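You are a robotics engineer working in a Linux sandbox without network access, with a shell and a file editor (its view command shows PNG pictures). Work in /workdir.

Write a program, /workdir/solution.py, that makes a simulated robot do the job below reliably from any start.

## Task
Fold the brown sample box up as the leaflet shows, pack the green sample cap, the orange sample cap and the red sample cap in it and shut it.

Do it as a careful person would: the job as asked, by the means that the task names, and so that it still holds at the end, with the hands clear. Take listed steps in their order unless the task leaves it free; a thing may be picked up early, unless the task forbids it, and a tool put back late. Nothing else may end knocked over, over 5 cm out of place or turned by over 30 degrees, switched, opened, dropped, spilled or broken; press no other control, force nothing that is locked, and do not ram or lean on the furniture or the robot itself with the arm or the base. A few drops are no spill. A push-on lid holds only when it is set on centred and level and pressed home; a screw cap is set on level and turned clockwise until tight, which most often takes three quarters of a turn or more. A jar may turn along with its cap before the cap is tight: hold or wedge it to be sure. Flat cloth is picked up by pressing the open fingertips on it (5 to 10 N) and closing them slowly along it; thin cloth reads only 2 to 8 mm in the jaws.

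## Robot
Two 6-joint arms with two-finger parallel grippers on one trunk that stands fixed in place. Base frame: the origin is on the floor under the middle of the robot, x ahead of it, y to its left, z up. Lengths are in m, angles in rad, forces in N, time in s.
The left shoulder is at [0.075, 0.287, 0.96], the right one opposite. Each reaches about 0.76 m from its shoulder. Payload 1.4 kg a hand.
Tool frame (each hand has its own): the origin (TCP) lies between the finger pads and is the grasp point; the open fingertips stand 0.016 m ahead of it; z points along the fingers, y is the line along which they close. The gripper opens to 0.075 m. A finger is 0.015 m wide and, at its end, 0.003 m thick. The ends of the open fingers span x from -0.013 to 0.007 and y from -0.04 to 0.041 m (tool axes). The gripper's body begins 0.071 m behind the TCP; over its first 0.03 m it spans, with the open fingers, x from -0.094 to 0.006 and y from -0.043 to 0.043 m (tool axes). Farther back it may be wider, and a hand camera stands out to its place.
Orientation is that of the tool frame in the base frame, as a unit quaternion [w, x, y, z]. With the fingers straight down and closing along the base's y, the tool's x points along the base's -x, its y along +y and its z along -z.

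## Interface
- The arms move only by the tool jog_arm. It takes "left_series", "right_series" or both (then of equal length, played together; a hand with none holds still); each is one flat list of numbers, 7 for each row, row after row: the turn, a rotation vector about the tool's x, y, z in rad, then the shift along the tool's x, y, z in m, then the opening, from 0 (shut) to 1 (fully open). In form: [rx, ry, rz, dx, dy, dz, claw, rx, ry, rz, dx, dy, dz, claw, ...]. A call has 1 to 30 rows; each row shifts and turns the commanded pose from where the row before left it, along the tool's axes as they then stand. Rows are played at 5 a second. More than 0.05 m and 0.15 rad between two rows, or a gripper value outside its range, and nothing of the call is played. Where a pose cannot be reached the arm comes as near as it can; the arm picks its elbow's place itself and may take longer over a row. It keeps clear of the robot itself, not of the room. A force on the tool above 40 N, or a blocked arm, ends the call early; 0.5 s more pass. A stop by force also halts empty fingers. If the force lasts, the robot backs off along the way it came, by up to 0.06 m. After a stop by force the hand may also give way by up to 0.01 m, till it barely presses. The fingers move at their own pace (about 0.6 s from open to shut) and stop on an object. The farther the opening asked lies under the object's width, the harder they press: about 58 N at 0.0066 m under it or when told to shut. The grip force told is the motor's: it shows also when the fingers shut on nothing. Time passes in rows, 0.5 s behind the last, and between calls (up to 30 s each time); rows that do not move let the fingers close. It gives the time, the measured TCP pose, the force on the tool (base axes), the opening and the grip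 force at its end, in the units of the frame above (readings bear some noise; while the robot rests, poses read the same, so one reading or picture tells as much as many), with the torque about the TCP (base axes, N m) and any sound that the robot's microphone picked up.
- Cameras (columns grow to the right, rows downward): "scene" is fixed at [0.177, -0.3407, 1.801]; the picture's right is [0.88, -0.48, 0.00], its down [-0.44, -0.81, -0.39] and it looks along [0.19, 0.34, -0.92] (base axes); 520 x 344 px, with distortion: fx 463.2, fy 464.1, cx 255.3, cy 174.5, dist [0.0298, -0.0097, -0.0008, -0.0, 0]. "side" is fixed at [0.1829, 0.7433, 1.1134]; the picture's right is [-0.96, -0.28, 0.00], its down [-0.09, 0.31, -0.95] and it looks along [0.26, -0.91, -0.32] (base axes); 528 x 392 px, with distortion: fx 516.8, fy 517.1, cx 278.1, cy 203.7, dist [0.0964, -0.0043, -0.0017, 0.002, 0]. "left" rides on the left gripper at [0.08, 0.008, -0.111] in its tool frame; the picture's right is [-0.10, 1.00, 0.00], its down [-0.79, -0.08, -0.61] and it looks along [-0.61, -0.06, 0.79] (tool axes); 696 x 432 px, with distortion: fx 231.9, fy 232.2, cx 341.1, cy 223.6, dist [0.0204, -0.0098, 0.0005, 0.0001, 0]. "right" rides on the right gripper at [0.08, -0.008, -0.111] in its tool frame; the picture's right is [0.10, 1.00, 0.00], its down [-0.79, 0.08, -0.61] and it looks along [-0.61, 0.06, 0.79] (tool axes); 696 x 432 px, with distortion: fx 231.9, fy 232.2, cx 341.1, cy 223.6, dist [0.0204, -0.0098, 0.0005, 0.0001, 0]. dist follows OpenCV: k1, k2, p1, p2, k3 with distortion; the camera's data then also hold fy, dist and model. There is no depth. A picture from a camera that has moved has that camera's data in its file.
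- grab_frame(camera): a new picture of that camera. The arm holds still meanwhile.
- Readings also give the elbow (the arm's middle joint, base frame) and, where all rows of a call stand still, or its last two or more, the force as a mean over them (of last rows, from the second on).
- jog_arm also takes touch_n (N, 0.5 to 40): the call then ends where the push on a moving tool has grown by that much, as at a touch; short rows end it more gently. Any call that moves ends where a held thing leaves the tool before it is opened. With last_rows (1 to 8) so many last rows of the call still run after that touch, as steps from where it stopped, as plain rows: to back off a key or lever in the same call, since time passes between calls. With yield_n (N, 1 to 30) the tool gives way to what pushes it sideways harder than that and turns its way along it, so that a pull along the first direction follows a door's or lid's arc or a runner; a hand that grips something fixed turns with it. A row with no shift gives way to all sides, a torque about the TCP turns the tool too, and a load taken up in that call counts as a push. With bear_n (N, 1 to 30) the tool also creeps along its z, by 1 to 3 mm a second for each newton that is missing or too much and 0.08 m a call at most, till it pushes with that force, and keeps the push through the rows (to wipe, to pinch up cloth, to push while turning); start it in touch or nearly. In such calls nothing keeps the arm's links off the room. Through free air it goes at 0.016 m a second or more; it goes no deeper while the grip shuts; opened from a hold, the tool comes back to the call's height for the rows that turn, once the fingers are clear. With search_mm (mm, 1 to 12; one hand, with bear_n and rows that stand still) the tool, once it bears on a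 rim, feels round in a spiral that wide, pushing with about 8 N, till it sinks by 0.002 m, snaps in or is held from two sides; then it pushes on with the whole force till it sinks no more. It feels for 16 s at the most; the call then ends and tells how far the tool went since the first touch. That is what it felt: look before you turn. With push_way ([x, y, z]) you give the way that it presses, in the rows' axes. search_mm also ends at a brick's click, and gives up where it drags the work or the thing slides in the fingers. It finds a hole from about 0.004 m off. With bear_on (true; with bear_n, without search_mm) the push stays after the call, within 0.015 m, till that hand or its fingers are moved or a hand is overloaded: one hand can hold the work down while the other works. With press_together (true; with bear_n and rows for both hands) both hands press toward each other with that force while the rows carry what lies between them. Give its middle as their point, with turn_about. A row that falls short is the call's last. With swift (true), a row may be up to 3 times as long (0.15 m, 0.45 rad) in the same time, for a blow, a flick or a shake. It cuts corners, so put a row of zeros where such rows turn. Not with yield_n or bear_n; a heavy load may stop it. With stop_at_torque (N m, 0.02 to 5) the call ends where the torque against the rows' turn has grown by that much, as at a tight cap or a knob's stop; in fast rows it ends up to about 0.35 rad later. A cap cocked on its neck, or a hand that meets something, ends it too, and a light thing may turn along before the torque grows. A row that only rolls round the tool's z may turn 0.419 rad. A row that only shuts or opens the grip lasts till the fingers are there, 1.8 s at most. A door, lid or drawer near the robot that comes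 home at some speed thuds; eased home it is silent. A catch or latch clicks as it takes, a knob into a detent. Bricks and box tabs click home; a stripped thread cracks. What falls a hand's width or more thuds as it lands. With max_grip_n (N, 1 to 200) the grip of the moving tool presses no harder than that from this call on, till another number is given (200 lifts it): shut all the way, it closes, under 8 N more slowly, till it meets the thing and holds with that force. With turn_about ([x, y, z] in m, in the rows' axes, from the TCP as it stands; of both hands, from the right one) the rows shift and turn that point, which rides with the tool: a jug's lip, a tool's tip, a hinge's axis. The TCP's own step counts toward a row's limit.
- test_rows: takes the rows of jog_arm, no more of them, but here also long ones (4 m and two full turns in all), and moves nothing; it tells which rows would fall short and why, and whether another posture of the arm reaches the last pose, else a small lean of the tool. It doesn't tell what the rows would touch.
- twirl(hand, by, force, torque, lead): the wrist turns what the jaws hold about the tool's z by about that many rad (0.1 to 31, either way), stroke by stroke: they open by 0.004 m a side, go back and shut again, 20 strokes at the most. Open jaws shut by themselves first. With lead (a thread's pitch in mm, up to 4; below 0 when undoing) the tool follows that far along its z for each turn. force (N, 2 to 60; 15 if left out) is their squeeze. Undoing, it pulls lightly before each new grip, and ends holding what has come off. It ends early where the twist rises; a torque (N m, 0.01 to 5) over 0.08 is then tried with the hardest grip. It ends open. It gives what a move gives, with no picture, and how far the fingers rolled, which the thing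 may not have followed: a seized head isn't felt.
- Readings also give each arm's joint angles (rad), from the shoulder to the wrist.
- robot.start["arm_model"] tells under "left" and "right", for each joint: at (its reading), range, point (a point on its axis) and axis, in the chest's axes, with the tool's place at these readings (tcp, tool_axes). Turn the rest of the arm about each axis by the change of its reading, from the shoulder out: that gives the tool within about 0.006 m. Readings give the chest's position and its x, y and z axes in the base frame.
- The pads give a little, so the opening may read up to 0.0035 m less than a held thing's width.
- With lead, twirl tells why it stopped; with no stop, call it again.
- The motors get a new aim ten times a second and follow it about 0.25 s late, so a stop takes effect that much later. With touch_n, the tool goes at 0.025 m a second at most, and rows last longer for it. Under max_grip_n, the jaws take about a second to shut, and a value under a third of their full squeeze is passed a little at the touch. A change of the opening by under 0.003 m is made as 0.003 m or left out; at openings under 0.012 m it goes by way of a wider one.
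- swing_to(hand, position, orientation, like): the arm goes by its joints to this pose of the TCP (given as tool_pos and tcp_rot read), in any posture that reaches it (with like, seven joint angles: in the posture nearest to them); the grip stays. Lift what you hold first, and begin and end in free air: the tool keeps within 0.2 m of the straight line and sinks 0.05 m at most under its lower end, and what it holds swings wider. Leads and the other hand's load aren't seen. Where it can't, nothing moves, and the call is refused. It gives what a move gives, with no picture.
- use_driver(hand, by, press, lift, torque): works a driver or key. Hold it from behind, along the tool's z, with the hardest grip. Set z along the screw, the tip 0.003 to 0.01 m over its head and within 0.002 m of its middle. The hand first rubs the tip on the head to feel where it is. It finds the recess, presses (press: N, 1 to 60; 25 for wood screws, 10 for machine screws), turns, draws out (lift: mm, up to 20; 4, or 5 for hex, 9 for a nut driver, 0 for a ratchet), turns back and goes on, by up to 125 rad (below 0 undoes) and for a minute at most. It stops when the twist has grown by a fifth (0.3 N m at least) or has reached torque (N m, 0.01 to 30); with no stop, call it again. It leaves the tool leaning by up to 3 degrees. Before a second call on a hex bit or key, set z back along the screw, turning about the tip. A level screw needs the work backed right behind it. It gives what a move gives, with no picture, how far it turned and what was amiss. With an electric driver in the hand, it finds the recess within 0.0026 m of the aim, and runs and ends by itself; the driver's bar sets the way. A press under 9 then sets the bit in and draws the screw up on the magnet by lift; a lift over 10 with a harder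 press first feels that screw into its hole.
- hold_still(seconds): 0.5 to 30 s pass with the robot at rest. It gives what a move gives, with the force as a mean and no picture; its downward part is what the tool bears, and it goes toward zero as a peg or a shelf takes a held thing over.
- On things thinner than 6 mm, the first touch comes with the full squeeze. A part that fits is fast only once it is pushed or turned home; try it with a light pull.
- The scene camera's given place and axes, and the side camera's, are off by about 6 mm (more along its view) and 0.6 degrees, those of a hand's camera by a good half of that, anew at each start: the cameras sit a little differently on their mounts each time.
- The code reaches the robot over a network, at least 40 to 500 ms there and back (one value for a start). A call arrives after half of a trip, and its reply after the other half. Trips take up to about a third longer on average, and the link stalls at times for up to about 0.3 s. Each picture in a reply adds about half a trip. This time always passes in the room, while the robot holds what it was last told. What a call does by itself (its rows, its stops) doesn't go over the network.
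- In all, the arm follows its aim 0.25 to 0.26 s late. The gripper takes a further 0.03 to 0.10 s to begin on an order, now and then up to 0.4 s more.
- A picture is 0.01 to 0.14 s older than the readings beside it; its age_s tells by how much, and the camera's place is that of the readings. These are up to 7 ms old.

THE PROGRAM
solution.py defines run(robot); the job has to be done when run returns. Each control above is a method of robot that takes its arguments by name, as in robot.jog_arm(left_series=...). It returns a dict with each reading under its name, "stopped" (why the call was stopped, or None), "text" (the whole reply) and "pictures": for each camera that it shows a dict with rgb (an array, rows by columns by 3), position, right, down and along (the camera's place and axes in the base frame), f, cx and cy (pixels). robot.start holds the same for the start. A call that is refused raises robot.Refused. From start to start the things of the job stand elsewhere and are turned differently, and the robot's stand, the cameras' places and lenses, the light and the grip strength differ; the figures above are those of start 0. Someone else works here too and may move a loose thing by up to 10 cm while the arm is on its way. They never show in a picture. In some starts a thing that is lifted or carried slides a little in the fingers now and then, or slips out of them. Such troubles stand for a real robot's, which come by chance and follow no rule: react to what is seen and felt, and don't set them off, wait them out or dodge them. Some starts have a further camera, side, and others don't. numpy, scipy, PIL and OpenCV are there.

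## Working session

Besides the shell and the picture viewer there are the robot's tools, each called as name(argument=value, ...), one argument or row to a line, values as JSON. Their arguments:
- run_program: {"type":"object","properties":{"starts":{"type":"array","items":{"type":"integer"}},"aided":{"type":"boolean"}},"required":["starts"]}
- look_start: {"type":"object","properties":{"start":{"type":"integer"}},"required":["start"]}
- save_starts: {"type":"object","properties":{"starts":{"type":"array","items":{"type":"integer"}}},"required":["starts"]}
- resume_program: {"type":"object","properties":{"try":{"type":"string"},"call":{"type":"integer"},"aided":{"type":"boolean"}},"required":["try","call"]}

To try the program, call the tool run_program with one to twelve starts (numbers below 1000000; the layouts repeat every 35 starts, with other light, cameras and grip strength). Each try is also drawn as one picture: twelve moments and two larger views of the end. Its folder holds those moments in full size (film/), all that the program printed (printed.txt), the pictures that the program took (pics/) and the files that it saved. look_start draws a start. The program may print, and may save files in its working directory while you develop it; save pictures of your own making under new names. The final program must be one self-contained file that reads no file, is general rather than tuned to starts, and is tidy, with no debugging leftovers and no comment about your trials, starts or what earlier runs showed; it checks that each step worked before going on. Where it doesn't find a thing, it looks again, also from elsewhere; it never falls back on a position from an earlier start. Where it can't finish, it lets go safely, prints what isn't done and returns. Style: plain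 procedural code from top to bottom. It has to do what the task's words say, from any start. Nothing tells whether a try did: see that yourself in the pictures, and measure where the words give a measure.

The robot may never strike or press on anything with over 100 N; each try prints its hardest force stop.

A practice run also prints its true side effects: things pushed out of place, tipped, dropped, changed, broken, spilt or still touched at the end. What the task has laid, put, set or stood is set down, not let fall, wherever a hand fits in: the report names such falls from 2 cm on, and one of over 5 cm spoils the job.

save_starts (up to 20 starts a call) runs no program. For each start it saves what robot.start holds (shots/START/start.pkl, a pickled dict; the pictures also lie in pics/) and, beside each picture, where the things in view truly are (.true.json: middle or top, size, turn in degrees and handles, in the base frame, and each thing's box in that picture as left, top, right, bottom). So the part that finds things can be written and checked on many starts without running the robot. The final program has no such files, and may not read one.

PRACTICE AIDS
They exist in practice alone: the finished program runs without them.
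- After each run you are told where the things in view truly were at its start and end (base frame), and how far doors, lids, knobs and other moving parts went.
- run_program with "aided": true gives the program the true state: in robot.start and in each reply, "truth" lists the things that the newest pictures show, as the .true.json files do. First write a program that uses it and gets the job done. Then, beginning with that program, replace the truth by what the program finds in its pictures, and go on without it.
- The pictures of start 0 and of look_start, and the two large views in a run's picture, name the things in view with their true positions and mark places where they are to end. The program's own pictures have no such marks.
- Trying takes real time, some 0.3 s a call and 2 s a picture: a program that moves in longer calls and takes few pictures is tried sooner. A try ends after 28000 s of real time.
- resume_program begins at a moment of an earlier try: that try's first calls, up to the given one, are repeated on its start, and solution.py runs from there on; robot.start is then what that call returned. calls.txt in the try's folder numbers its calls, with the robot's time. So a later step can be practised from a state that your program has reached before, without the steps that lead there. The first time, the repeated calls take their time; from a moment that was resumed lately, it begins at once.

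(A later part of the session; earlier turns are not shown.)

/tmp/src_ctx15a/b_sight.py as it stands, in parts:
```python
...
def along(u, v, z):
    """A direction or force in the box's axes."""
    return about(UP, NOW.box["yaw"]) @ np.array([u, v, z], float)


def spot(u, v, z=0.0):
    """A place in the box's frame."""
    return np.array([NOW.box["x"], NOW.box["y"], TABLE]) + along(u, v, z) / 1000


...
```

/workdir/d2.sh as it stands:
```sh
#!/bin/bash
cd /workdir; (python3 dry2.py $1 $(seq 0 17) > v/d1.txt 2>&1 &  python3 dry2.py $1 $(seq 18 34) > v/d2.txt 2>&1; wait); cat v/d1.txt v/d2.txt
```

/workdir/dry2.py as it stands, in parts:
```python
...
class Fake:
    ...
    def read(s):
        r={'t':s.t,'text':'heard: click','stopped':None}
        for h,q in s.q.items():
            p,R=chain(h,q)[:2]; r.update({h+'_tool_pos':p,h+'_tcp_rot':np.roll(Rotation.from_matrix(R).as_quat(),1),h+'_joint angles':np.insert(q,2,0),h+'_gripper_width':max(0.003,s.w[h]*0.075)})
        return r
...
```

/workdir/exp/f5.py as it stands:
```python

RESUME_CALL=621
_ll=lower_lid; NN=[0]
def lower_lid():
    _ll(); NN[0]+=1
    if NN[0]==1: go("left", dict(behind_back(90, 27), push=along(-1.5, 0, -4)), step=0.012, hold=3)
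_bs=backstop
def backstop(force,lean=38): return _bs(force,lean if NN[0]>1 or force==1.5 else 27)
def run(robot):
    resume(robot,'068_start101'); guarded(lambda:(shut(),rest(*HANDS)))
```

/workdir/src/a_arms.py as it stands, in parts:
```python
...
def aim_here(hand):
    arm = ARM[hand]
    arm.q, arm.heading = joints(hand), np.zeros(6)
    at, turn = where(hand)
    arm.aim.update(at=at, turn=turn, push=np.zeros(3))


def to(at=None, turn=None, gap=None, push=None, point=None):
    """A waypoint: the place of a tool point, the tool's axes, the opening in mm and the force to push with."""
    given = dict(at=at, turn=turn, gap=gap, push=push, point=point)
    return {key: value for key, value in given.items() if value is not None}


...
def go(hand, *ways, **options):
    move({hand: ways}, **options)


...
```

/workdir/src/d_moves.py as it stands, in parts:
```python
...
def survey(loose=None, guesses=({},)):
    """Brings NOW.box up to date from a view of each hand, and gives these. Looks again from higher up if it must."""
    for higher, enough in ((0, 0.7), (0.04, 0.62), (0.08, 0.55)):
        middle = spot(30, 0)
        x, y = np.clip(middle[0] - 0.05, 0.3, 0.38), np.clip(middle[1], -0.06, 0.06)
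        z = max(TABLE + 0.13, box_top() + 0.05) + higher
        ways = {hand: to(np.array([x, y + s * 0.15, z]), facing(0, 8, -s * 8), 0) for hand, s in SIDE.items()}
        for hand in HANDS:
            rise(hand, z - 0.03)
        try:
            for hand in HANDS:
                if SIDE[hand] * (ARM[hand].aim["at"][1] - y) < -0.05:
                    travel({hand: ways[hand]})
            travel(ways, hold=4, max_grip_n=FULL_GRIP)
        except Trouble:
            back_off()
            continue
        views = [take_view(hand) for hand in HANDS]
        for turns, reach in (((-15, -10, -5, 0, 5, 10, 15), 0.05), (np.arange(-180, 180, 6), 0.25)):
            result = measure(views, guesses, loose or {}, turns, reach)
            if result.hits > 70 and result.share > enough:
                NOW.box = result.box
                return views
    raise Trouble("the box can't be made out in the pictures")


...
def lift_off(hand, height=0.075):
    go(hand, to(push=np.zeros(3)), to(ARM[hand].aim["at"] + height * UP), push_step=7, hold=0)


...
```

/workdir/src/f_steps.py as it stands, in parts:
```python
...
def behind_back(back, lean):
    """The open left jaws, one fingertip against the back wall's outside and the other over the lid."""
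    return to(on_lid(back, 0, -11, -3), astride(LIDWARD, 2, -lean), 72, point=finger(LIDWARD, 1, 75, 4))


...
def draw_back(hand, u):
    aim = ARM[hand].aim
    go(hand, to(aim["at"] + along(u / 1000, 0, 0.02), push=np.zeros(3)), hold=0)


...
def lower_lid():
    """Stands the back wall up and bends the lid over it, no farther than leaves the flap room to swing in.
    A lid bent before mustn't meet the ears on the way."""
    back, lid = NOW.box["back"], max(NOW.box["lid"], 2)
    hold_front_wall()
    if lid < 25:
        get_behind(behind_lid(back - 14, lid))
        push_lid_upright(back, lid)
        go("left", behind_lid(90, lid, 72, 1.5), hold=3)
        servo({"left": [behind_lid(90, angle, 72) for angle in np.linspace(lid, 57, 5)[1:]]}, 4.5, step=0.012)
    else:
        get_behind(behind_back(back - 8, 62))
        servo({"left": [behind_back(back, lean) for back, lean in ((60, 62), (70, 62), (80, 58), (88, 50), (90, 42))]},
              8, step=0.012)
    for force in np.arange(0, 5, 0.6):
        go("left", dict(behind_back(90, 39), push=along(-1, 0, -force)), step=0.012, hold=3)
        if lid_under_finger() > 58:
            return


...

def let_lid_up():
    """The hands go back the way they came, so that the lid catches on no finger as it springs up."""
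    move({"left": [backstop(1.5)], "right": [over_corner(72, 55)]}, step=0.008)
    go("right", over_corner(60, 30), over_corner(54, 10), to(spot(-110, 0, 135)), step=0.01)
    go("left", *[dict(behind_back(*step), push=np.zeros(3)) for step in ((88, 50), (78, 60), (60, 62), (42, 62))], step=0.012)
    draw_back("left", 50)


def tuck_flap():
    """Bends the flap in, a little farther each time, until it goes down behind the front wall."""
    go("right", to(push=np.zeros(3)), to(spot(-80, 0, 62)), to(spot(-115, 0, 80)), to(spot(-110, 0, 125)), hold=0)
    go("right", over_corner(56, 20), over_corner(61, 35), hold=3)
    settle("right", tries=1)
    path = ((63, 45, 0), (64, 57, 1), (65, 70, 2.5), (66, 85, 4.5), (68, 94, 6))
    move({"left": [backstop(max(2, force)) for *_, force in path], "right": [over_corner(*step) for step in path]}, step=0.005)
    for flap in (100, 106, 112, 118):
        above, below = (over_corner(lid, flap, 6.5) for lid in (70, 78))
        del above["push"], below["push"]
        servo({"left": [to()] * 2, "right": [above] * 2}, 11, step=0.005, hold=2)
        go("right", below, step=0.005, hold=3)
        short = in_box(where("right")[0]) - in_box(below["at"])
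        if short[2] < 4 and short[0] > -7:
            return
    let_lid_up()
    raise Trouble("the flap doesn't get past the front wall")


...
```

```bash
cd /workdir; cat runs/072_start101/out.txt | sed 's/RS90 LFE90 RFE90//; s/WT94 IW85//; s/LBE[0-9]* //; s/RBE[0-9]* //' | cut -c1-150 | sed -n '14,90p' | grep -v "^hover\|^come\|^press"
```

```text
lower_lid:15     t1284 l[69 1 32] e[-1 1 0] w72 F[5 3 4]   BW91 lid58 LF55 box[-1 -1 0.0]
  lid by finger 56.6 true 58.5
lower_lid:15     t1285 l[69 1 32] e[-1 1 0] w72 F[5 3 4]   BW91 lid58 LF55 box[-1 -1 0.0]
  lid by finger 56.7 true 58.7
lower_lid:15     t1287 l[69 1 31] e[-1 1 -0] w72 F[5 3 5]   BW91 lid58 LF55 box[-1 -1 0.0]
  lid by finger 57.2 true 58.9
lower_lid:15     t1288 l[69 1 31] e[-1 1 -0] w72 F[4 3 5]   BW91 lid58 LF55 box[-1 -1 0.0]
  lid by finger 57.2 true 59.1
lower_lid:15     t1290 l[69 2 28] e[-1 2 -3] w72 F[3 2 4]   BW91 lid61 LF55 box[-1 -1 0.0]
  lid by finger 60.0 true 61.7
lower_lid:2      t1291 l[74 2 35] e[5 2 4] w71 F[10 4 9]   BW91 lid65 box[-1 -1 0.0]
tuck_flap:2      t1294 r[-113 -8 126] e[-3 -8 1] w0 F[-1 -0 -1]   BW91 lid78 LF47 box[-6 1 0.4]
tuck_flap:3      t1297 r[-62 1 106] e[1 1 5] w38 F[2 -3 1]   BW91 lid79 LF47 box[-6 1 0.4]
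tuck_flap:4      t1298 r[-64 -0 103] e[-1 -0 1] w38 F[1 -0 2]   BW91 lid79 LF47 box[-6 1 0.4]
tuck_flap:6      t1301 l[56 6 26] e[-11 6 -5] w71 F[6 2 -0] r[-40 1 72] e[13 1 4] w38 F[-3 -1 6]   BW89 lid77 LF47 box[-17 3 0.4]
tuck_flap:10     t1302 l[57 6 25] e[-10 6 -6] w71 F[6 3 -1] r[-39 2 69] e[12 2 5] w38 F[-4 1 6]   BW89 lid78 LF47 box[-17 3 0.4]
tuck_flap:10     t1304 l[59 6 24] e[-8 6 -7] w71 F[5 4 -2] r[-39 2 68] e[12 2 4] w38 F[-2 1 6]   BW89 lid79 LF47 box[-17 3 0.4]
tuck_flap:11     t1306 r[-40 2 55] e[13 2 9] w38 F[-1 1 8]   BW90 lid85 LF39 box[-17 2 0.5]
tuck_flap:10     t1308 l[62 4 25] e[-5 4 -7] w71 F[3 2 -3] r[-39 -0 60] e[10 -0 -3] w38 F[-3 1 1]   BW90 lid83 LF47 box[-16 1 0.5]
tuck_flap:10     t1309 l[61 4 26] e[-6 4 -5] w71 F[2 3 -3] r[-40 -1 61] e[8 -1 -2] w38 F[-1 -0 0]   BW90 lid82 LF47 box[-17 1 0.9]
tuck_flap:11     t1311 r[-43 -0 55] e[7 -0 9] w38 F[-0 -0 6]   BW90 lid85 LF38 box[-18 1 0.3]
tuck_flap:10     t1313 l[58 2 29] e[-8 2 -2] w72 F[1 0 -3] r[-45 -1 60] e[1 -1 -2] w38 F[-1 1 -1]   BW90 lid82 LF47 box[-20 1 0.0]
tuck_flap:10     t1314 l[58 -0 30] e[-8 -0 -1] w72 F[0 1 -3] r[-46 -0 60] e[1 -0 -2] w38 F[-0 -0 -2]   BW90 lid82 LF47 box[-20 1 0.0]
tuck_flap:11     t1317 r[-45 2 55] e[3 2 9] w38 F[-1 -1 6]   BW90 lid85 LF38 box[-20 2 0.5]
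tuck_flap:10     t1318 l[60 -2 33] e[-7 -2 2] w72 F[-1 -1 -2] r[-43 1 61] e[1 1 -1] w38 F[-1 0 -2]   BW89 lid83 LF47 box[-21 2 0.4]
tuck_flap:10     t1320 l[63 -3 33] e[-4 -3 1] w72 F[-2 -2 -2] r[-43 0 62] e[1 0 -1] w38 F[-0 1 -1]   BW89 lid83 LF47 box[-21 2 0.4]
tuck_flap:11     t1322 r[-44 2 56] e[2 2 9] w38 F[-1 -1 6]   BW89 lid86 LF37 box[-20 3 0.0]
let_lid_up:2     t1324 l[60 -3 44] e[-9 -3 13] w72 F[-3 -4 -1] r[-63 -1 65] e[6 -1 -3] w38 F[1 1 -2]   BW90 lid80 LF47 box[-39 -1 0.5]
let_lid_up:3     t1327 r[-106 -2 130] e[4 -2 -5] w38 F[2 -5 0]   BW63 lid58 LF47 box[-145 -5 0.1]
let_lid_up:4     t1329 l[97 5 12] e[6 5 -7] w72 F[0 -0 2]   BW63 lid58 LF47 box[-145 -4 -0.1]
draw_back:2      t1331 l[144 -6 46] e[3 -6 6] w72 F[0 -4 -3]   BW63 lid58 LF47 box[-145 -4 -0.1]
PRINT shut the lid: the flap doesn't get past the front wall
back_off:5       t1332 l[146 -1 45] e[2 5 -1] w72 F[-1 0 -1] r[-105 1 128] e[1 2 -1] w38 F[1 1 -0]   BW63 lid58 LF47 box[-145 -4 -0.1]
back_off:14      t1333 l[146 -1 44] e[3 5 -2] w75 F[-1 1 -0]   BW63 lid58 LF47 box[-145 -4 -0.1]
leave:2          t1334 l[180 -11 75] e[1 -7 10] w75 F[-1 -1 -2]   BW63 lid58 LF47 box[-145 -4 -0.1]
rise:6           t1336 l[179 -10 140] e[0 -6 10] w75 F[-0 -0 -2]   BW63 lid58 LF47 box[-145 -4 -0.1]
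back_off:14      t1337 r[-104 -1 129] e[1 0 -1] w58 F[-0 1 -0]   BW64 lid58 LF47 box[-153 -4 0.1]
leave:2          t1338 r[-106 -0 165] e[3 -7 -3] w58 F[1 0 -2]   BW56 lid53 LF47 box[-154 -4 0.2]
rise:6           t1340 l[180 -6 165] e[1 -3 8] w75 F[0 1 -3]   BW55 lid53 LF49 box[-154 -3 0.1]
survey:13        t1343 l[182 33 194] e[-4 4 7] w0 F[0 -0 -2] r[-111 70 183] e[1 -0 -4] w0 F[1 -4 1]   BW52 lid51 LF49 box[-153 -4 0.4]
  measure v104 hits52 share0.11 1.7s LS90 RS92 LFE86(90) RFE85(90) FW89 WT89(94) IW91(85) BW94(52) lid25(51) LF84(49) LW91 RW90
  measure v104 hits188 share0.47 3.5s LS90 RS92 LFE86(90) RFE85(90) FW89 WT89(94) IW91(85) BW51 lid56(51) LF57(49) LW91 RW90
survey:13        t1351 l[183 34 236] e[-3 5 9] w0 F[0 1 -3] r[-111 69 224] e[1 -1 -2] w0 F[1 0 -2]   BW52 lid51 LF49 box[-153 -4 0.4]
  measure v106 hits60 share0.11 1.6s LS90 RS92 LFE86(90) RFE85(90) FW89 WT89(94) IW91(85) BW95(52) lid34(51) LF84(49) LW91 RW90
  measure v106 hits188 share0.41 3.4s LS90 RS92 LFE86(90) RFE85(90) FW89 WT89(94) IW91(85) BW63(52) lid54(51) LF57(49) LW91 RW90
survey:13        t1358 l[181 31 260] e[-5 2 -7] w0 F[2 4 -3] r[-111 67 265] e[1 -3 -2] w0 F[-0 4 -3]   BW52 lid51 LF49 box[-153 -4 0.4]
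  measure v108 hits10 share0.02 1.5s LS90 RS92 LFE86(90) RFE85(90) FW89 WT89(94) IW91(85) BW92(52) lid21(51) LF57(49) LW91 RW90
  measure v108 hits324 share0.62 3.5s LS90 RS92 LFE86(90) RFE85(90) FW89 WT89(94) IW91(85) BW52 lid69(51) LF57(49) LW91 RW90
SURVEY 0.429 -0.181 277.9 LS90 RS92 LFE86(90) RFE85(90) FW89 WT89(94) IW91(85) BW52 lid69(51) LF57(49) LW91 RW90 box[22 4 -179.5]
## state 676 t1358 real219 survey
PRINT shut the lid: a joint of the right arm is at its limit for [ 0.421 -0.119  0.859]
back_off:5       t1365 l[-312 -32 261] e[-0 -1 0] w0 F[-3 -3 -3] r[-21 -68 265] e[-1 -0 1] w0 F[0 0 1]   lid51 LF49 box[22 4 -179.5]
survey:13        t1367 l[-269 -11 182] e[6 1 -10] w0 F[-0 0 2] r[21 -49 190] e[-1 4 -2] w0 F[-0 0 1]   lid51 LF49 box[22 4 -179.5]
  measure v110 hits175 share0.37 1.6s LS90 RS92 LFE86(90) RFE85(90) FW89 WT89(94) IW91(85) BW66(52) lid67(51) LF57(49) LW91 RW90
  measure v110 hits373 share0.88 3.6s LS90 RS92 LFE86(90) RFE85(90) FW89 WT89(94) IW91(85) BW53 lid50 LF57(49) LW90 RW90
SURVEY 0.430 -0.202 97.9 LS90 RS92 LFE86(90) RFE85(90) FW89 WT89(94) IW91(85) BW53 lid50 LF57(49) LW90 RW90 box[-1 -6 0.5]
## state 680 t1367 real237 survey
hold_front_wall:2 t1382 r[-63 0 43] e[-1 0 -1] w0 F[-3 -2 16]  FW90  LF49 box[-1 -6 0.6]
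get_behind:3     t1388 l[93 7 14] e[3 7 -6] w72 F[4 3 2]  FW90  BW69 lid57 LF49 box[-1 -6 0.6]
lower_lid:12     t1389 l[84 5 29] e[-1 5 3] w72 F[1 0 -1]  FW90  BW67 lid58 LF49 box[-1 -6 0.6]
lower_lid:12     t1390 l[81 4 31] e[1 4 3] w72 F[2 2 -0]  FW90  BW68 lid57 LF49 box[-1 -6 0.6]
lower_lid:12     t1392 l[76 2 29] e[1 2 -1] w72 F[2 1 -2]  FW90  BW76 lid56 LF49 box[-1 -6 0.6]
lower_lid:12     t1393 l[71 -1 26] e[1 -1 -5] w72 F[6 5 3]  FW90  BW84 lid59 LF49 box[-1 -6 0.6]
lower_lid:12     t1394 l[69 -1 25] e[-0 -1 -7] w72 F[6 5 2]  FW90  BW89 lid64 LF49 box[-1 -6 0.6]
lower_lid:15     t1396 l[69 -0 26] e[-0 -0 -6] w72 F[7 5 2]  FW90  BW90 lid65 LF49 box[-1 -6 0.6]
  lid by finger 60.9 true 64.9
tuck_flap:2      t1399 r[-112 -4 115] e[-2 -4 -10] w0 F[-0 0 -2]   BW86 lid69 LF49 box[-6 -3 -0.3]
tuck_flap:3      t1401 r[-63 0 103] e[0 0 1] w38 F[0 -1 2]   BW85 lid69 LF49 box[-7 -3 -0.3]
tuck_flap:4      t1402 r[-62 -0 101] e[1 -0 -1] w38 F[-0 -0 2]   BW85 lid70 LF49 box[-7 -3 -0.3]
tuck_flap:6      t1405 l[62 6 29] e[-5 6 -3] w73 F[12 6 2] r[-57 -0 65] e[-5 -0 -3] w38 F[-6 -0 4]   BW85 lid79 LF97 LW89 box[-9 -2 0.1]
tuck_flap:10     t1407 l[62 7 28] e[-4 7 -3] w73 F[12 6 2] r[-58 0 60] e[-7 0 -4] w39 F[-5 -0 4]   BW85 lid81 LF99 LW88 box[-9 -2 0.1]
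tuck_flap:10     t1408 l[62 6 29] e[-4 6 -3] w73 F[9 3 2] r[-56 1 60] e[-5 1 -4] w39 F[-6 -1 3]   BW85 lid81 LF104 LW88 box[-9 -2 0.2]
```

```bash
cd /workdir; python3 - <<'E'
def sub(f,a,b):
    s=open(f).read(); assert s.count(a)==1,(f,a); open(f,'w').write(s.replace(a,b))
s=open('src/f_steps.py').read(); i=s.index('def let_lid_up'); j=s.index('def tuck_flap')
s=s[:i]+'''def let_lid_up():
    """The left hand holds the lid down till the right one is clear, or the springing lid would drag the box along."""
    go("left", dict(behind_back(90, 25), push=along(-2, 0, -5)), step=0.008)
    lift_off("right", 0.06)
    go("right", to(spot(-120, 0, 135)), hold=0)
    go("left", *[dict(behind_back(*step), push=np.zeros(3)) for step in ((88, 50), (78, 60), (60, 62), (42, 62))], step=0.012)
    draw_back("left", 50)


'''+s[j:]
open('src/f_steps.py','w').write(s)
sub('src/f_steps.py','''              8, step=0.012)
''','''              8, step=0.012)
        aim_here("left")
''')
sub('src/d_moves.py','for turns, reach in (((-15, -10, -5, 0, 5, 10, 15), 0.05), (np.arange(-180, 180, 6), 0.25)):','for turns, reach in ((range(-15, 16, 5), 0.05), (range(-42, 43, 6), 0.2), (range(-180, 180, 6), 0.25)):')
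E
grep -n -A22 "^def search" src/b_sight.py; sed -i 's/ or force==1.5//' exp/f5.py; ./b.sh exp/f5.py
```

```text
192:def search(views, box, turns, reach):
193-    """Slides the box's outline over the table in the given turns, and gives the best place in each, best first."""
194-    maps = [from_above(view, view.card, 0.003) for view in views]
195-    middle = np.array([box["x"], box["y"]])
196-    half = 90
197-    found = []
198-    for turn in turns:
199-        score = 0
200-        for view, seen in zip(views, maps):
201-            eye = view.pose[0]
202-            shadows = [eye + (solid - eye) * (eye[2] - TABLE - 0.003) / np.maximum(eye[2] - solid[:, 2:], 0.02)
203-                       for solid in solids({**box, "yaw": box["yaw"] + turn})]
204-            mask = paint((2 * half + 1,) * 2, [cell(shadow) - cell(middle) + half for shadow in shadows])
205-            score = score + cv2.filter2D(seen, -1, 2.0 * mask - cv2.dilate(mask, np.ones((9, 9))),
206-                                         borderType=cv2.BORDER_CONSTANT)
207-        score[np.linalg.norm(GRID - middle, axis=-1) > reach] = -np.inf
208-        x, y = GRID.reshape(-1, 2)[score.argmax()]
209-        found.append((score.max(), {**box, "x": x, "y": y, "yaw": box["yaw"] + turn}))
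210-    return [box for _, box in sorted(found, key=lambda pair: -pair[0])]
211-
212-
213-def match_edges(view, box, pose, reach):
214-    """Looks for the step from card to table within reach pixels of each edge on the box's silhouette."""
```

resume_program(
  try="068_start101",
  call=621,
  aided=true,
)

```text
start 101: the program ran to its end; ended at 1417 s after 86 calls; force stops 0; side effects: none; picture: runs/073_start101/film.png
truly, at the start (base frame, m): brown sample box middle [0.487, -0.001, 0.741], turned -58.0 degrees; sample cap middle [0.406, 0.225, 0.753], turned -6.0 degrees; brown sample box inside top [0.488, -0.001, 0.743], turned -58.0 degrees; sample cap middle [0.508, -0.26, 0.753], turned 133.0 degrees; sample cap middle [0.407, -0.248, 0.753], turned -71.0 degrees; brown sample box left front ear middle [0.347, 0.056, 0.741], turned to 0.0 degrees (shut 90.0, open 0.0); brown sample box left side middle [0.423, 0.103, 0.741], turned to 0.0 degrees (shut 90.0, open 0.0); brown sample box front wall middle [0.412, -0.047, 0.741], turned to -0.0 degrees (shut 90.0, open 0.0); brown sample box wall top middle [0.392, -0.06, 0.741], turned to -0.0 degrees (shut 90.0, open 0.0); brown sample box inner wall middle [0.372, -0.072, 0.741], turned to 0.0 degrees (shut 90.0, open 0.0); brown sample box left back ear middle [0.497, 0.148, 0.741], turned to 0.0 degrees (shut 90.0, open 0.0); brown sample box right front ear middle [0.475, -0.152, 0.741], turned to 0.0 degrees (shut 90.0, open 0.0); brown sample box back wall middle [0.561, 0.044, 0.741], turned to -0.0 degrees (shut 90.0, open 0.0); brown sample box left lid wing middle [0.574, 0.184, 0.741], turned to 0.0 degrees (shut 90.0, open 0.0); brown sample box right side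 middle [0.551, -0.106, 0.741], turned to 0.0 degrees (shut 90.0, open 0.0); brown sample box lid middle [0.631, 0.087, 0.741], turned to -0.0 degrees (shut 90.0, open 0.0)
truly, at the end (base frame, m): sample cap middle [0.362, -0.109, 0.756], turned 2.0 degrees; brown sample box inside top [0.421, -0.08, 0.743], turned 10.0 degrees; brown sample box left front ear middle [0.357, -0.157, 0.762], turned to 89.5 degrees (shut 90.0, open 0.0); brown sample box wall top middle [0.432, -0.144, 0.782], turned to 93.6 degrees (shut 90.0, open 0.0); brown sample box left side middle [0.321, -0.098, 0.762], turned to 89.8 degrees (shut 90.0, open 0.0); brown sample box front wall middle [0.433, -0.148, 0.762], turned to 89.3 degrees (shut 90.0, open 0.0); brown sample box left lid wing middle [0.325, -0.093, 0.764], turned to 88.7 degrees (shut 90.0, open 0.0); brown sample box inner wall middle [0.431, -0.141, 0.762], turned to 85.4 degrees (shut 90.0, open 0.0); brown sample box lid flap middle [0.431, -0.136, 0.76], turned to 83.4 degrees (shut 90.0, open 0.0); brown sample box lid middle [0.42, -0.075, 0.779], turned to 95.9 degrees (shut 90.0, open 0.0); brown sample box left back ear middle [0.334, -0.032, 0.762], turned to 89.3 degrees (shut 90.0, open 0.0); brown sample box back wall middle [0.41, -0.015, 0.762], turned to 87.1 degrees (shut 90.0, open 0.0); brown sample box right lid wing middle [0.517, -0.06, 0.764], turned to 89.0 degrees (shut 90.0, open 0.0); brown sample box right side middle [0.522, -0.065, 0.762], turned to 90.1 degrees (shut 90.0, open 0.0); leaflet middle [0.604, 0.55, 0.873], turned -90.0 degrees
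truly, parts that move: brown sample box left front ear turns from 90 (shut) to 0 (open) degrees: 0 at the start, 0 to 90 on the way, 89.5 at the end; brown sample box left side turns from 90 (shut) to 0 (open) degrees: 0 at the start, 0 to 89.8 on the way, 89.8 at the end; brown sample box front wall turns from 90 (shut) to 0 (open) degrees: -0 at the start, -0 to 90.6 on the way, 89.3 at the end; brown sample box wall top turns from 90 (shut) to 0 (open) degrees: -0 at the start, -0 to 94.2 on the way, 93.6 at the end; brown sample box inner wall turns from 90 (shut) to 0 (open) degrees: 0 at the start, 0 to 85.4 on the way, 85.4 at the end; brown sample box left back ear turns from 90 (shut) to 0 (open) degrees: 0 at the start, 0 to 90.2 on the way, 89.3 at the end; brown sample box right front ear turns from 90 (shut) to 0 (open) degrees: 0 at the start, 0 to 0 on the way, 0 at the end; brown sample box back wall turns from 90 (shut) to 0 (open) degrees: -0 at the start, -0 to 90.7 on the way, 87.1 at the end
shut the lid: the flap doesn't get past the front wall
```

```bash
cd /workdir; cat runs/073_start101/out.txt | sed 's/RS90 LFE90 RFE90//; s/WT94 IW85//; s/LBE[0-9]* //; s/RBE[0-9]* //' | cut -c1-150 | awk '/^let_lid_up/{f=1} f' | grep -v "^hover\|^come\|^press\|^rise" | head -40
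```

```text
let_lid_up:2     t1324 l[68 5 19] e[-2 5 -13] w72 F[2 1 3]   BW91 lid85 LF36 box[-18 2 0.9]
lift_off:1       t1325 r[-40 -11 110] e[5 -11 4] w38 F[-0 1 -1]   BW91 lid85 LF37 box[-18 2 1.1]
let_lid_up:4     t1327 r[-119 -10 133] e[1 -10 -2] w38 F[-0 -0 -2]   BW91 lid85 LF37 box[-18 2 1.0]
let_lid_up:5     t1329 l[98 4 12] e[7 4 -7] w72 F[-0 -1 1]   BW52 lid50 LF47 box[-34 -1 1.3]
draw_back:2      t1331 l[144 -5 45] e[3 -5 5] w72 F[-0 -3 -2]   BW52 lid50 LF47 box[-34 -1 1.3]
PRINT shut the lid: the flap doesn't get past the front wall
back_off:5       t1332 l[146 -1 44] e[2 4 -1] w72 F[-1 -0 -0] r[-118 -7 134] e[2 1 -0] w38 F[-1 0 1]   BW52 lid50 LF47 box[-34 -1 1.3]
back_off:14      t1333 l[146 -1 44] e[2 4 -1] w75 F[-1 1 -0]   BW52 lid50 LF47 box[-34 -1 1.3]
leave:2          t1334 l[180 -10 73] e[0 -7 10] w75 F[-0 -1 -3]   BW52 lid50 LF47 box[-34 -1 1.2]
back_off:14      t1337 r[-118 -7 134] e[2 1 -0] w58 F[-0 2 -0]   BW52 lid50 LF47 box[-34 -1 1.3]
leave:2          t1338 r[-139 -10 169] e[-0 -11 1] w58 F[-0 -0 -1]   BW52 lid50 LF47 box[-34 -1 1.3]
survey:13        t1343 l[181 31 194] e[-4 2 8] w0 F[0 -0 -2] r[-113 69 184] e[-2 -1 -3] w0 F[-0 -5 1]   BW52 lid50 LF47 box[-34 -1 1.4]
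  measure v104 hits403 share0.91 1.7s LS90 RS92 LFE86(90) RFE86(90) FW89 WT89(94) IW91(85) BW52 lid50 LF56(47) LW91 RW90
SURVEY 0.414 -0.083 99.2 LS90 RS92 LFE86(90) RFE86(90) FW89 WT89(94) IW91(85) BW52 lid50 LF56(47) LW91 RW90 box[-1 -3 0.2]
## state 671 t1343 real175 survey
hold_front_wall:2 t1354 r[-63 -2 43] e[-0 -2 -1] w0 F[-1 -1 17]   LF47 box[-1 -3 0.1]
get_behind:3     t1359 l[91 7 16] e[1 7 -4] w72 F[3 2 2]   BW68 lid56 LF47 box[-1 -2 0.1]
lower_lid:12     t1360 l[84 2 34] e[-1 2 8] w72 F[1 1 -2]   BW67 lid55 LF47 box[-1 -2 0.1]
lower_lid:12     t1361 l[82 2 33] e[2 2 4] w72 F[2 2 -1]   BW69 lid54 LF47 box[-1 -2 0.1]
lower_lid:12     t1362 l[75 -1 29] e[1 -1 -1] w72 F[1 0 -2]   BW78 lid53 LF47 box[-1 -2 0.1]
lower_lid:12     t1364 l[72 -1 29] e[1 -1 -2] w72 F[2 0 -3]   BW85 lid55 LF47 box[-1 -2 0.1]
lower_lid:12     t1365 l[69 -0 26] e[-1 -0 -6] w72 F[4 4 4]   BW90 lid60 LF47 box[-1 -2 0.1]
lower_lid:16     t1366 l[72 2 34] e[2 2 3] w72 F[2 0 -3]   BW87 lid61 LF47 box[-1 -2 0.1]
  lid by finger 54.4 true 57.9
lower_lid:16     t1368 l[71 1 35] e[2 1 4] w72 F[2 0 -3]   BW86 lid61 LF47 box[-1 -2 0.1]
  lid by finger 54.1 true 57.8
lower_lid:16     t1370 l[71 2 35] e[2 2 3] w72 F[1 -1 -2]   BW87 lid61 LF47 box[-1 -2 0.1]
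  lid by finger 54.6 true 58.0
lower_lid:16     t1371 l[71 2 35] e[2 2 3] w72 F[1 -0 -2]   BW87 lid61 LF47 box[-1 -2 0.1]
  lid by finger 54.7 true 58.0
lower_lid:16     t1373 l[72 2 35] e[2 2 3] w72 F[2 1 -2]   BW87 lid61 LF47 box[-1 -2 0.1]
  lid by finger 54.8 true 58.1
lower_lid:16     t1374 l[73 2 34] e[3 2 3] w72 F[2 1 -1]   BW86 lid62 LF47 box[-1 -2 0.1]
  lid by finger 54.7 true 58.2
lower_lid:16     t1376 l[72 3 34] e[2 3 3] w72 F[1 -0 -0]   BW86 lid62 LF47 box[-1 -2 0.1]
  lid by finger 55.6 true 58.7
lower_lid:16     t1377 l[72 3 34] e[2 3 3] w72 F[1 1 -1]   BW86 lid62 LF47 box[-1 -2 0.1]
  lid by finger 55.4 true 58.7
lower_lid:16     t1379 l[71 2 34] e[2 2 3] w72 F[1 -1 -0]   BW86 lid62 LF47 box[-1 -2 0.1]
  lid by finger 55.3 true 58.8
```

```bash
cd /workdir; cat runs/073_start101/out.txt | sed 's/RS90 LFE90 RFE90//; s/WT94 IW85//; s/LBE[0-9]* //; s/RBE[0-9]* //' | cut -c1-150 | awk '/t1379/{f=1} f' | head -12
```

```text
lower_lid:16     t1379 l[71 2 34] e[2 2 3] w72 F[1 -1 -0]   BW86 lid62 LF47 box[-1 -2 0.1]
  lid by finger 55.3 true 58.8
tuck_flap:2      t1381 r[-110 -9 127] e[-0 -9 2] w0 F[-1 0 -1]   BW85 lid64 LF47 box[-2 -3 0.4]
tuck_flap:3      t1384 r[-63 -0 101] e[0 -0 -0] w38 F[0 -0 2]   BW83 lid66 LF49 box[-3 -2 0.2]
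tuck_flap:6      t1387 l[66 4 29] e[-1 4 -3] w73 F[9 4 2] r[-52 1 67] e[0 1 -1] w38 F[-5 -1 3]   BW84 lid76 LF103 LW89 box[-6 -2 0.5]
tuck_flap:10     t1388 l[65 4 28] e[-1 4 -3] w73 F[9 5 2] r[-51 0 61] e[-0 0 -2] w38 F[-4 -1 4]   BW85 lid78 LF108 LW89 box[-6 -2 0.5]
tuck_flap:10     t1390 l[65 4 28] e[-1 4 -3] w73 F[9 5 2] r[-51 1 61] e[-0 1 -2] w38 F[-4 -0 3]   BW85 lid78 LF109 LW89 box[-6 -2 0.5]
tuck_flap:11     t1392 r[-53 1 45] e[-1 1 -1] w38 F[-4 -1 3]   BW86 lid85 LF109 LW89 box[-6 -2 0.5]
close_lid:7      t1395 l[61 -1 44] e[-8 -1 13] w72 F[-2 -4 -2] r[-63 5 42] e[-0 5 -3] w38 F[0 -1 12]   BW87 lid96 LF84 LW89 box[-11 -1 -1.2]
draw_back:2      t1405 l[125 -4 59] e[-3 -4 8] w72 F[-2 -4 -2]   BW87 lid96 LF83 LW89 box[-11 -0 -1.3]
lift_off:1       t1406 r[-60 -13 121] e[3 -13 1] w38 F[0 0 -1]   BW87 lid96 LF83 LW89 box[-11 -1 -1.2]
rise:6           t1408 l[125 -4 197] e[-3 -4 10] w72 F[-1 1 -2]   BW87 lid96 LF83 LW89 box[-11 -0 -1.3]
```

```bash
cd /workdir; cat src/b_sight.py; (time ./d2.sh > /tmp/d2.out 2>&1) 2>&1 | grep real; grep -v "box [0-9]* fold_on_lid\|arms [0-9]* tuck_flap" /tmp/d2.out | grep "^  \|Stopp\|:" | cut -c1-140 | sort | uniq -c | sort -rn | head -20; grep -c "^[0-9]" /tmp/d2.out
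```

```text
# ---------------------------------------------------------------- box model

def rectangle(u0, u1, v0, v1):
    return [(u0, v0), (u1, v0), (u1, v1), (u0, v1)]


def blank_panels():
    """name -> (parent, a point on the crease, the way the panel points when flat, convex outlines), in mm."""
    panels = {
        "front": ("base", (-66.7, 0), (-1, 0), [rectangle(-107.7, -66.7, -101.5, 101.5)]),
        "top": ("front", (-107.7, 0), (-1, 0), [rectangle(-114.5, -107.7, -97, 97)]),
        "inner": ("top", (-114.5, 0), (-1, 0), [rectangle(-154.5, -114.5, -97, 97), rectangle(-157.5, -154, 40, 73),
                                                rectangle(-157.5, -154, -73, -40)]),
        "back": ("base", (66.6, 0), (1, 0), [rectangle(66.6, 107.5, -101.5, 101.5)]),
        "lid": ("back", (107.5, 0), (1, 0), [rectangle(107.5, 230.5, -97, 97)]),
        "flap": ("lid", (230.5, 0), (1, 0), [[(230.5, -91), (262.7, -80), (262.7, 80), (230.5, 91)]])}
    front_ear = np.array([(-63.2, 104.5), (-116.8, 104.5), (-116.8, 130.2), (-100, 141), (-63.2, 141)])
    back_ear = np.array([(63.2, 104.5), (110, 104.5), (110, 130.5), (92, 141), (63.2, 141)])
    wing = np.array([(114, 97), (117, 107.5), (127, 118.5), (137, 124.5), (149, 129.5), (210.5, 129.5), (222, 97)])
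    for name, s in SIDE.items():
        panels[name + " side"] = ("base", (0, s * 101.5), (0, s), [rectangle(-63.2, 63.2, s * 101.5, s * 142.5)])
        panels[name + " front ear"] = (name + " side", (-63.2, 0), (-1, 0), [front_ear * (1, s)])
        panels[name + " back ear"] = (name + " side", (63.2, 0), (1, 0), [back_ear * (1, s)])
        panels[name + " wing"] = ("lid", (0, s * 97), (0, s), [wing * (1, s)])
    return panels


def flat(points):
    return np.insert(np.asarray(points, float), 2, 0, axis=-1)


def edge_samples(outline):
    """Points every few millimetres along an outline, with the outward direction at each."""
    samples = []
    for a, b in zip(outline, np.roll(outline, -1, axis=0)):
        length = norm(b - a)
        out = np.cross(b - a, UP) / length
        out *= np.sign(out @ (a - outline.mean(0)))
        samples += [(a + (b - a) * s / length, out) for s in np.arange(length % 0.005 / 2 + 0.0025, length, 0.005)]
    return np.array(samples)


PANELS = blank_panels()
OUTLINES = [("base", flat(rectangle(-66.7, 66.6, -101.5, 101.5)) / 1000)]
OUTLINES += [(name, flat(outline) / 1000) for name, panel in PANELS.items() for outline in panel[3]]
EDGES = [edge_samples(outline) for _, outline in OUTLINES]
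HALF_CARD = 0.0015
POSE = ("x", "y", "yaw")


def panel_frames(box):
    """For each panel, the shift and turn that take its flat outline to the base frame."""
    frames = {"base": (np.array([box["x"], box["y"], TABLE + HALF_CARD]), about(UP, box["yaw"]))}
    for name, (parent, crease, out, _) in PANELS.items():
        place, turn = frames[parent]
        crease, fold = flat(crease) / 1000, about((out[1], -out[0], 0), box[name])
        frames[name] = place + turn @ (crease - fold @ crease), turn @ fold
    return frames


def solids(box):
    """The corners of each convex piece of card, in the base frame."""
    frames = panel_frames(box)
    return [frames[name][0] + np.vstack([outline + HALF_CARD * UP, outline - HALF_CARD * UP]) @ frames[name][1].T
            for name, outline in OUTLINES]


def edge_points(box):
    """For each edge sample: its place, the outward direction and the panel's normal, in the base frame."""
    frames = panel_frames(box)
    parts = []
    for (name, _), samples in zip(OUTLINES, EDGES):
        place, turn = frames[name]
        parts.append([place + samples[:, 0] @ turn.T, samples[:, 1] @ turn.T, np.tile(turn[:, 2], (len(samples), 1))])
    return [np.vstack(column) for column in zip(*parts)]


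def paint(shape, pieces):
    mask = np.zeros(shape, np.uint8)
    for piece in pieces:
        cv2.fillConvexPoly(mask, cv2.convexHull(np.int32(np.clip(piece, -4000, 4000) * 8)), 1, shift=3)
    return mask


def along(u, v, z):
    """A direction or force in the box's axes."""
    return about(UP, NOW.box["yaw"]) @ np.array([u, v, z], float)


def spot(u, v, z=0.0):
    """A place in the box's frame."""
    return np.array([NOW.box["x"], NOW.box["y"], TABLE]) + along(u, v, z) / 1000


def in_box(place):
    return about(UP, -NOW.box["yaw"]) @ (place - spot(0, 0)) * 1000


# ---------------------------------------------------------------- pictures

MOUNT = {"left": (np.array([0.0804, 0.0078, -0.111]), rot([-0.4963, -0.5477, 1.6016])),
         "right": (np.array([0.0804, -0.0079, -0.1104]), rot([-0.5335, -0.4838, 1.4154]))}
CELL = 0.004
GRID = np.stack(np.meshgrid(np.arange(0, 0.9, CELL), np.arange(-0.7, 0.7, CELL), indexing="ij"), axis=-1)
CARD_OVER_TABLE = 0.18  # how much warmer card is than the table, as the log of red over blue
TABLE_TINT = np.array([0.08, 0, -0.15])


def mount(hand, error):
    """The camera's pose in the tool frame. The last six entries of error are its shift and turn."""
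    return MOUNT[hand][0] + error[11:14], rot(error[14:17]) @ MOUNT[hand][1]


def camera_pose(hand, q, error):
    (place, turn), (offset, tilt) = true_pose(hand, q, error), mount(hand, error)
    return place + turn @ offset, turn @ tilt


def project(view, points, pose=None):
    place, turn = pose or view.pose
    seen = (points - place) @ turn
    x, y = np.moveaxis(seen[..., :2] / np.maximum(seen[..., 2:], 1e-3), -1, 0)
    k1, k2, p1, p2, k3 = view.dist
    r2 = np.minimum(x * x + y * y, 4)
    gain = 1 + r2 * (k1 + r2 * (k2 + r2 * k3))
    return np.stack([view.f * (x * gain + 2 * p1 * x * y + p2 * (r2 + 2 * x * x)) + view.cx,
                     view.fy * (y * gain + p1 * (r2 + 2 * y * y) + 2 * p2 * x * y) + view.cy], axis=-1)


def from_above(view, image, height=0.0):
    """An image as it falls on a level plane over the table, cell by cell of GRID."""
    pixels = np.float32(project(view, np.insert(GRID, 2, TABLE + height, axis=-1)))
    return cv2.remap(np.float32(image), pixels[..., 0], pixels[..., 1], cv2.INTER_LINEAR)


def cell(points):
    """Places as (column, row) of GRID."""
    return ((points[..., :2] - GRID[0, 0]) / CELL)[..., ::-1]


def sample(image, pixels):
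    return map_coordinates(image, [pixels[..., 1], pixels[..., 0]], order=1)


def table_warmth(camera, warmths):
    """Until the table is mapped, it is the cooler of two common warmths; from then on, what those views agreed on."""
    if NOW.free is not None:
        return np.median(NOW.table_warmth[camera])
    counts = gaussian_filter1d(np.histogram(warmths, 80, (0, 0.8))[0] + 1.0, 1.5)
    shift = round(CARD_OVER_TABLE * 100)
    table = (8.5 + np.argmax(counts[8:46] * counts[8 + shift:46 + shift])) / 100
    NOW.table_warmth.setdefault(camera, []).append(table)
    return table


def classify(view):
    """Adds card (1 on card, -1 on the table, 0 on anything else) and the log colours as they differ from the table's."""
    logs = np.log(cv2.GaussianBlur(np.float32(view.rgb), (0, 0), 0.8) + 2)
    red, green, blue = np.moveaxis(logs, -1, 0)
    view.warmth = red - blue
    beige = (np.abs(green - (red + blue) / 2) < 0.12) & (red > np.log(30))
    near = (np.abs(GRID - (0.4, 0)) < (0.22, 0.4)).all(-1) & (from_above(view, beige) > 0.99)
    light, warmth = from_above(view, red)[near], from_above(view, view.warmth)[near]
    view.light = red - np.percentile(np.append(light, 0), 80)
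    excess = view.warmth - table_warmth(view.camera, warmth[from_above(view, view.light)[near] > -0.7])
    known = beige & (excess > -0.09) & (excess < 0.42) & ((view.light > -1) | (excess > CARD_OVER_TABLE))
    view.card = np.float32(np.clip((excess - CARD_OVER_TABLE / 2) / 0.05, -1, 1) * known)
    bare = logs[(view.card < -0.9) & (view.light > -0.5)]
    view.colours = np.moveaxis(logs - (np.median(bare, axis=0) if len(bare) > 300 else TABLE_TINT), -1, 0)
    return view


def take_view(camera):
    """A new picture with the camera's true pose. A hand camera's given pose tells the joint readings for it."""
    view = SimpleNamespace(**NOW.robot.grab_frame(camera=camera)["pictures"][camera], camera=camera)
    axes = Rotation.from_matrix(np.array([view.right, view.down, view.along]).T).as_matrix()
    view.pose = np.array(view.position), axes
    if camera in HANDS:
        turn = axes @ MOUNT[camera][1].T
        view.q = less_play(camera, inverse(camera, view.position - turn @ MOUNT[camera][0], turn))
        view.pose = camera_pose(camera, view.q, ARM[camera].error)
    return classify(view)


# ---------------------------------------------------------------- finding the box

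def silhouette(view, box, pose=None):
    return paint(view.card.shape, [project(view, solid, pose) for solid in solids(box)])


def search(views, box, turns, reach):
    """Slides the box's outline over the table in the given turns, and gives the best place in each, best first."""
    maps = [from_above(view, view.card, 0.003) for view in views]
    middle = np.array([box["x"], box["y"]])
    half = 90
    found = []
    for turn in turns:
        score = 0
        for view, seen in zip(views, maps):
            eye = view.pose[0]
            shadows = [eye + (solid - eye) * (eye[2] - TABLE - 0.003) / np.maximum(eye[2] - solid[:, 2:], 0.02)
                       for solid in solids({**box, "yaw": box["yaw"] + turn})]
            mask = paint((2 * half + 1,) * 2, [cell(shadow) - cell(middle) + half for shadow in shadows])
            score = score + cv2.filter2D(seen, -1, 2.0 * mask - cv2.dilate(mask, np.ones((9, 9))),
                                         borderType=cv2.BORDER_CONSTANT)
        score[np.linalg.norm(GRID - middle, axis=-1) > reach] = -np.inf
        x, y = GRID.reshape(-1, 2)[score.argmax()]
        found.append((score.max(), {**box, "x": x, "y": y, "yaw": box["yaw"] + turn}))
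    return [box for _, box in sorted(found, key=lambda pair: -pair[0])]


def match_edges(view, box, pose, reach):
    """Looks for the step from card to table within reach pixels of each edge on the box's silhouette."""
    places, outs, normals = edge_points(box)
    middle = project(view, places, pose)
    across = (project(view, places + 0.001 * np.cross(outs, normals), pose) - middle)[:, ::-1] * (1, -1)
    across /= np.linalg.norm(across, axis=1, keepdims=True) + 1e-9
    across *= np.sign(((project(view, places + 0.001 * outs, pose) - middle) * across).sum(1))[:, None]
    faces = HALF_CARD * np.sign(((project(view, places + 0.001 * normals, pose) - middle) * across).sum(1))[:, None]
    pixels = project(view, places + faces * normals, pose)
    mask = np.float32(silhouette(view, box, pose))
    exposed = sum(sample(mask, pixels + across * far) for far in (2.5, 4.5, 7)) < 0.1
    exposed &= (np.abs(sample(view.card, pixels + across * 4)) > 0.3) & (np.abs(sample(view.card, pixels - across * 4)) > 0.3)
    offsets = np.arange(-reach - 5, reach + 5.1, 0.5)
    lines = pixels[:, None] + across[:, None] * offsets[:, None]
    means = uniform_filter1d(sample(view.card, lines), 7, axis=1)
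    steps = means[:, :-12] - means[:, 12:]
    slopes = -gaussian_filter1d(sample(view.warmth, lines), 2, axis=1, order=1)[:, 6:-6] * (steps > 1.2)
    best = np.clip((slopes * (1 - 0.3 * np.abs(offsets[6:-6]) / reach)).argmax(1), 2, slopes.shape[1] - 3)
    window = best[:, None] + np.arange(-2, 3)
    weights = np.maximum(np.take_along_axis(slopes, window, 1), 0) ** 2
    found = (weights * offsets[6:-6][window]).sum(1) / (weights.sum(1) + 1e-12)
    good = np.flatnonzero(exposed & (weights.min(1) > 0) & (np.abs(found) < reach))
    return SimpleNamespace(index=good, faces=faces[good], across=across[good], exposed=int(exposed.sum()),
                           pixels=pixels[good] + across[good] * found[good, None])


def fit(views, box, spread, slack, reaches):
    """Fits the box's entries named in spread, and each camera's pose within slack (m, rad), to the card's edges."""
    names = list(spread)
    scales = np.r_[list(spread.values()), np.tile(np.repeat(slack, 3), len(views))]

    def unpack(x):
        x = x * scales
        moved = {**box, **{name: box[name] + change for name, change in zip(names, x)}}
        shifts = x[len(names):].reshape(-1, 6)
        return moved, [(view.pose[0] + s[:3], rot(s[3:]) @ view.pose[1]) for view, s in zip(views, shifts)]

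    def misses(x):
        moved, poses = unpack(x)
        places, _, normals = edge_points(moved)
        return np.concatenate([((project(view, places[m.index] + m.faces * normals[m.index], pose) - m.pixels)
                                * m.across).sum(1) for view, pose, m in zip(views, poses, matches)])

    x = np.zeros(len(scales))
    for reach in reaches:
        moved, poses = unpack(x)
        matches = [match_edges(view, moved, pose, reach) for view, pose in zip(views, poses)]
        for _ in range(4):
            miss = misses(x)
            weight = 1 / np.sqrt(1 + (miss / max(0.7, reach / 5)) ** 2)
            slope = np.array([misses(x + 1e-4 * unit) - miss for unit in np.eye(len(x))]).T / 1e-4 * weight[:, None]
            certainty = slope.T @ slope + np.eye(len(x))
            x = x - np.linalg.solve(certainty, slope.T @ (miss * weight) + x)
    moved, poses = unpack(x)
    hits = int((np.abs(misses(x)) < 1.2).sum())
    return SimpleNamespace(box=moved, poses=poses, hits=hits, share=hits / max(1, sum(m.exposed for m in matches)),
                           doubt=np.linalg.inv(certainty) * np.outer(scales, scales))


def coverage(views, box):
    """How much more card than table the box's silhouettes cover, in pixels."""
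    return sum(view.card[silhouette(view, box) > 0].sum() for view in views)


def scan(views, box, name, low, high):
    """The angle of one crease that covers best; the present one, where the pictures don't tell."""
    return max(np.arange(low, high + 1, 4.0), key=lambda a: coverage(views, {**box, name: a}) - 0.5 * abs(a - box[name]))

real	4m59.411s
      1       table 2 fork<fold<stand_up<fold_sides l[41  6 74]
      1       leafL 6 come<hover<take<fold_ear l[47 16 82]
      1       leafB -2 lower<carry_cap<carry_cap<move_cap r[ 60 -26  75]
      1       leafB -2 carry_cap<carry_cap<move_cap<pack r[ 60 -26  75]
      1       leafB -1 lower<deliver<carry_cap<carry_cap r[ 60 -26  75]
      1       leafB -1 carry_cap<carry_cap<move_cap<clear_way r[ 60 -26  83]
35
```

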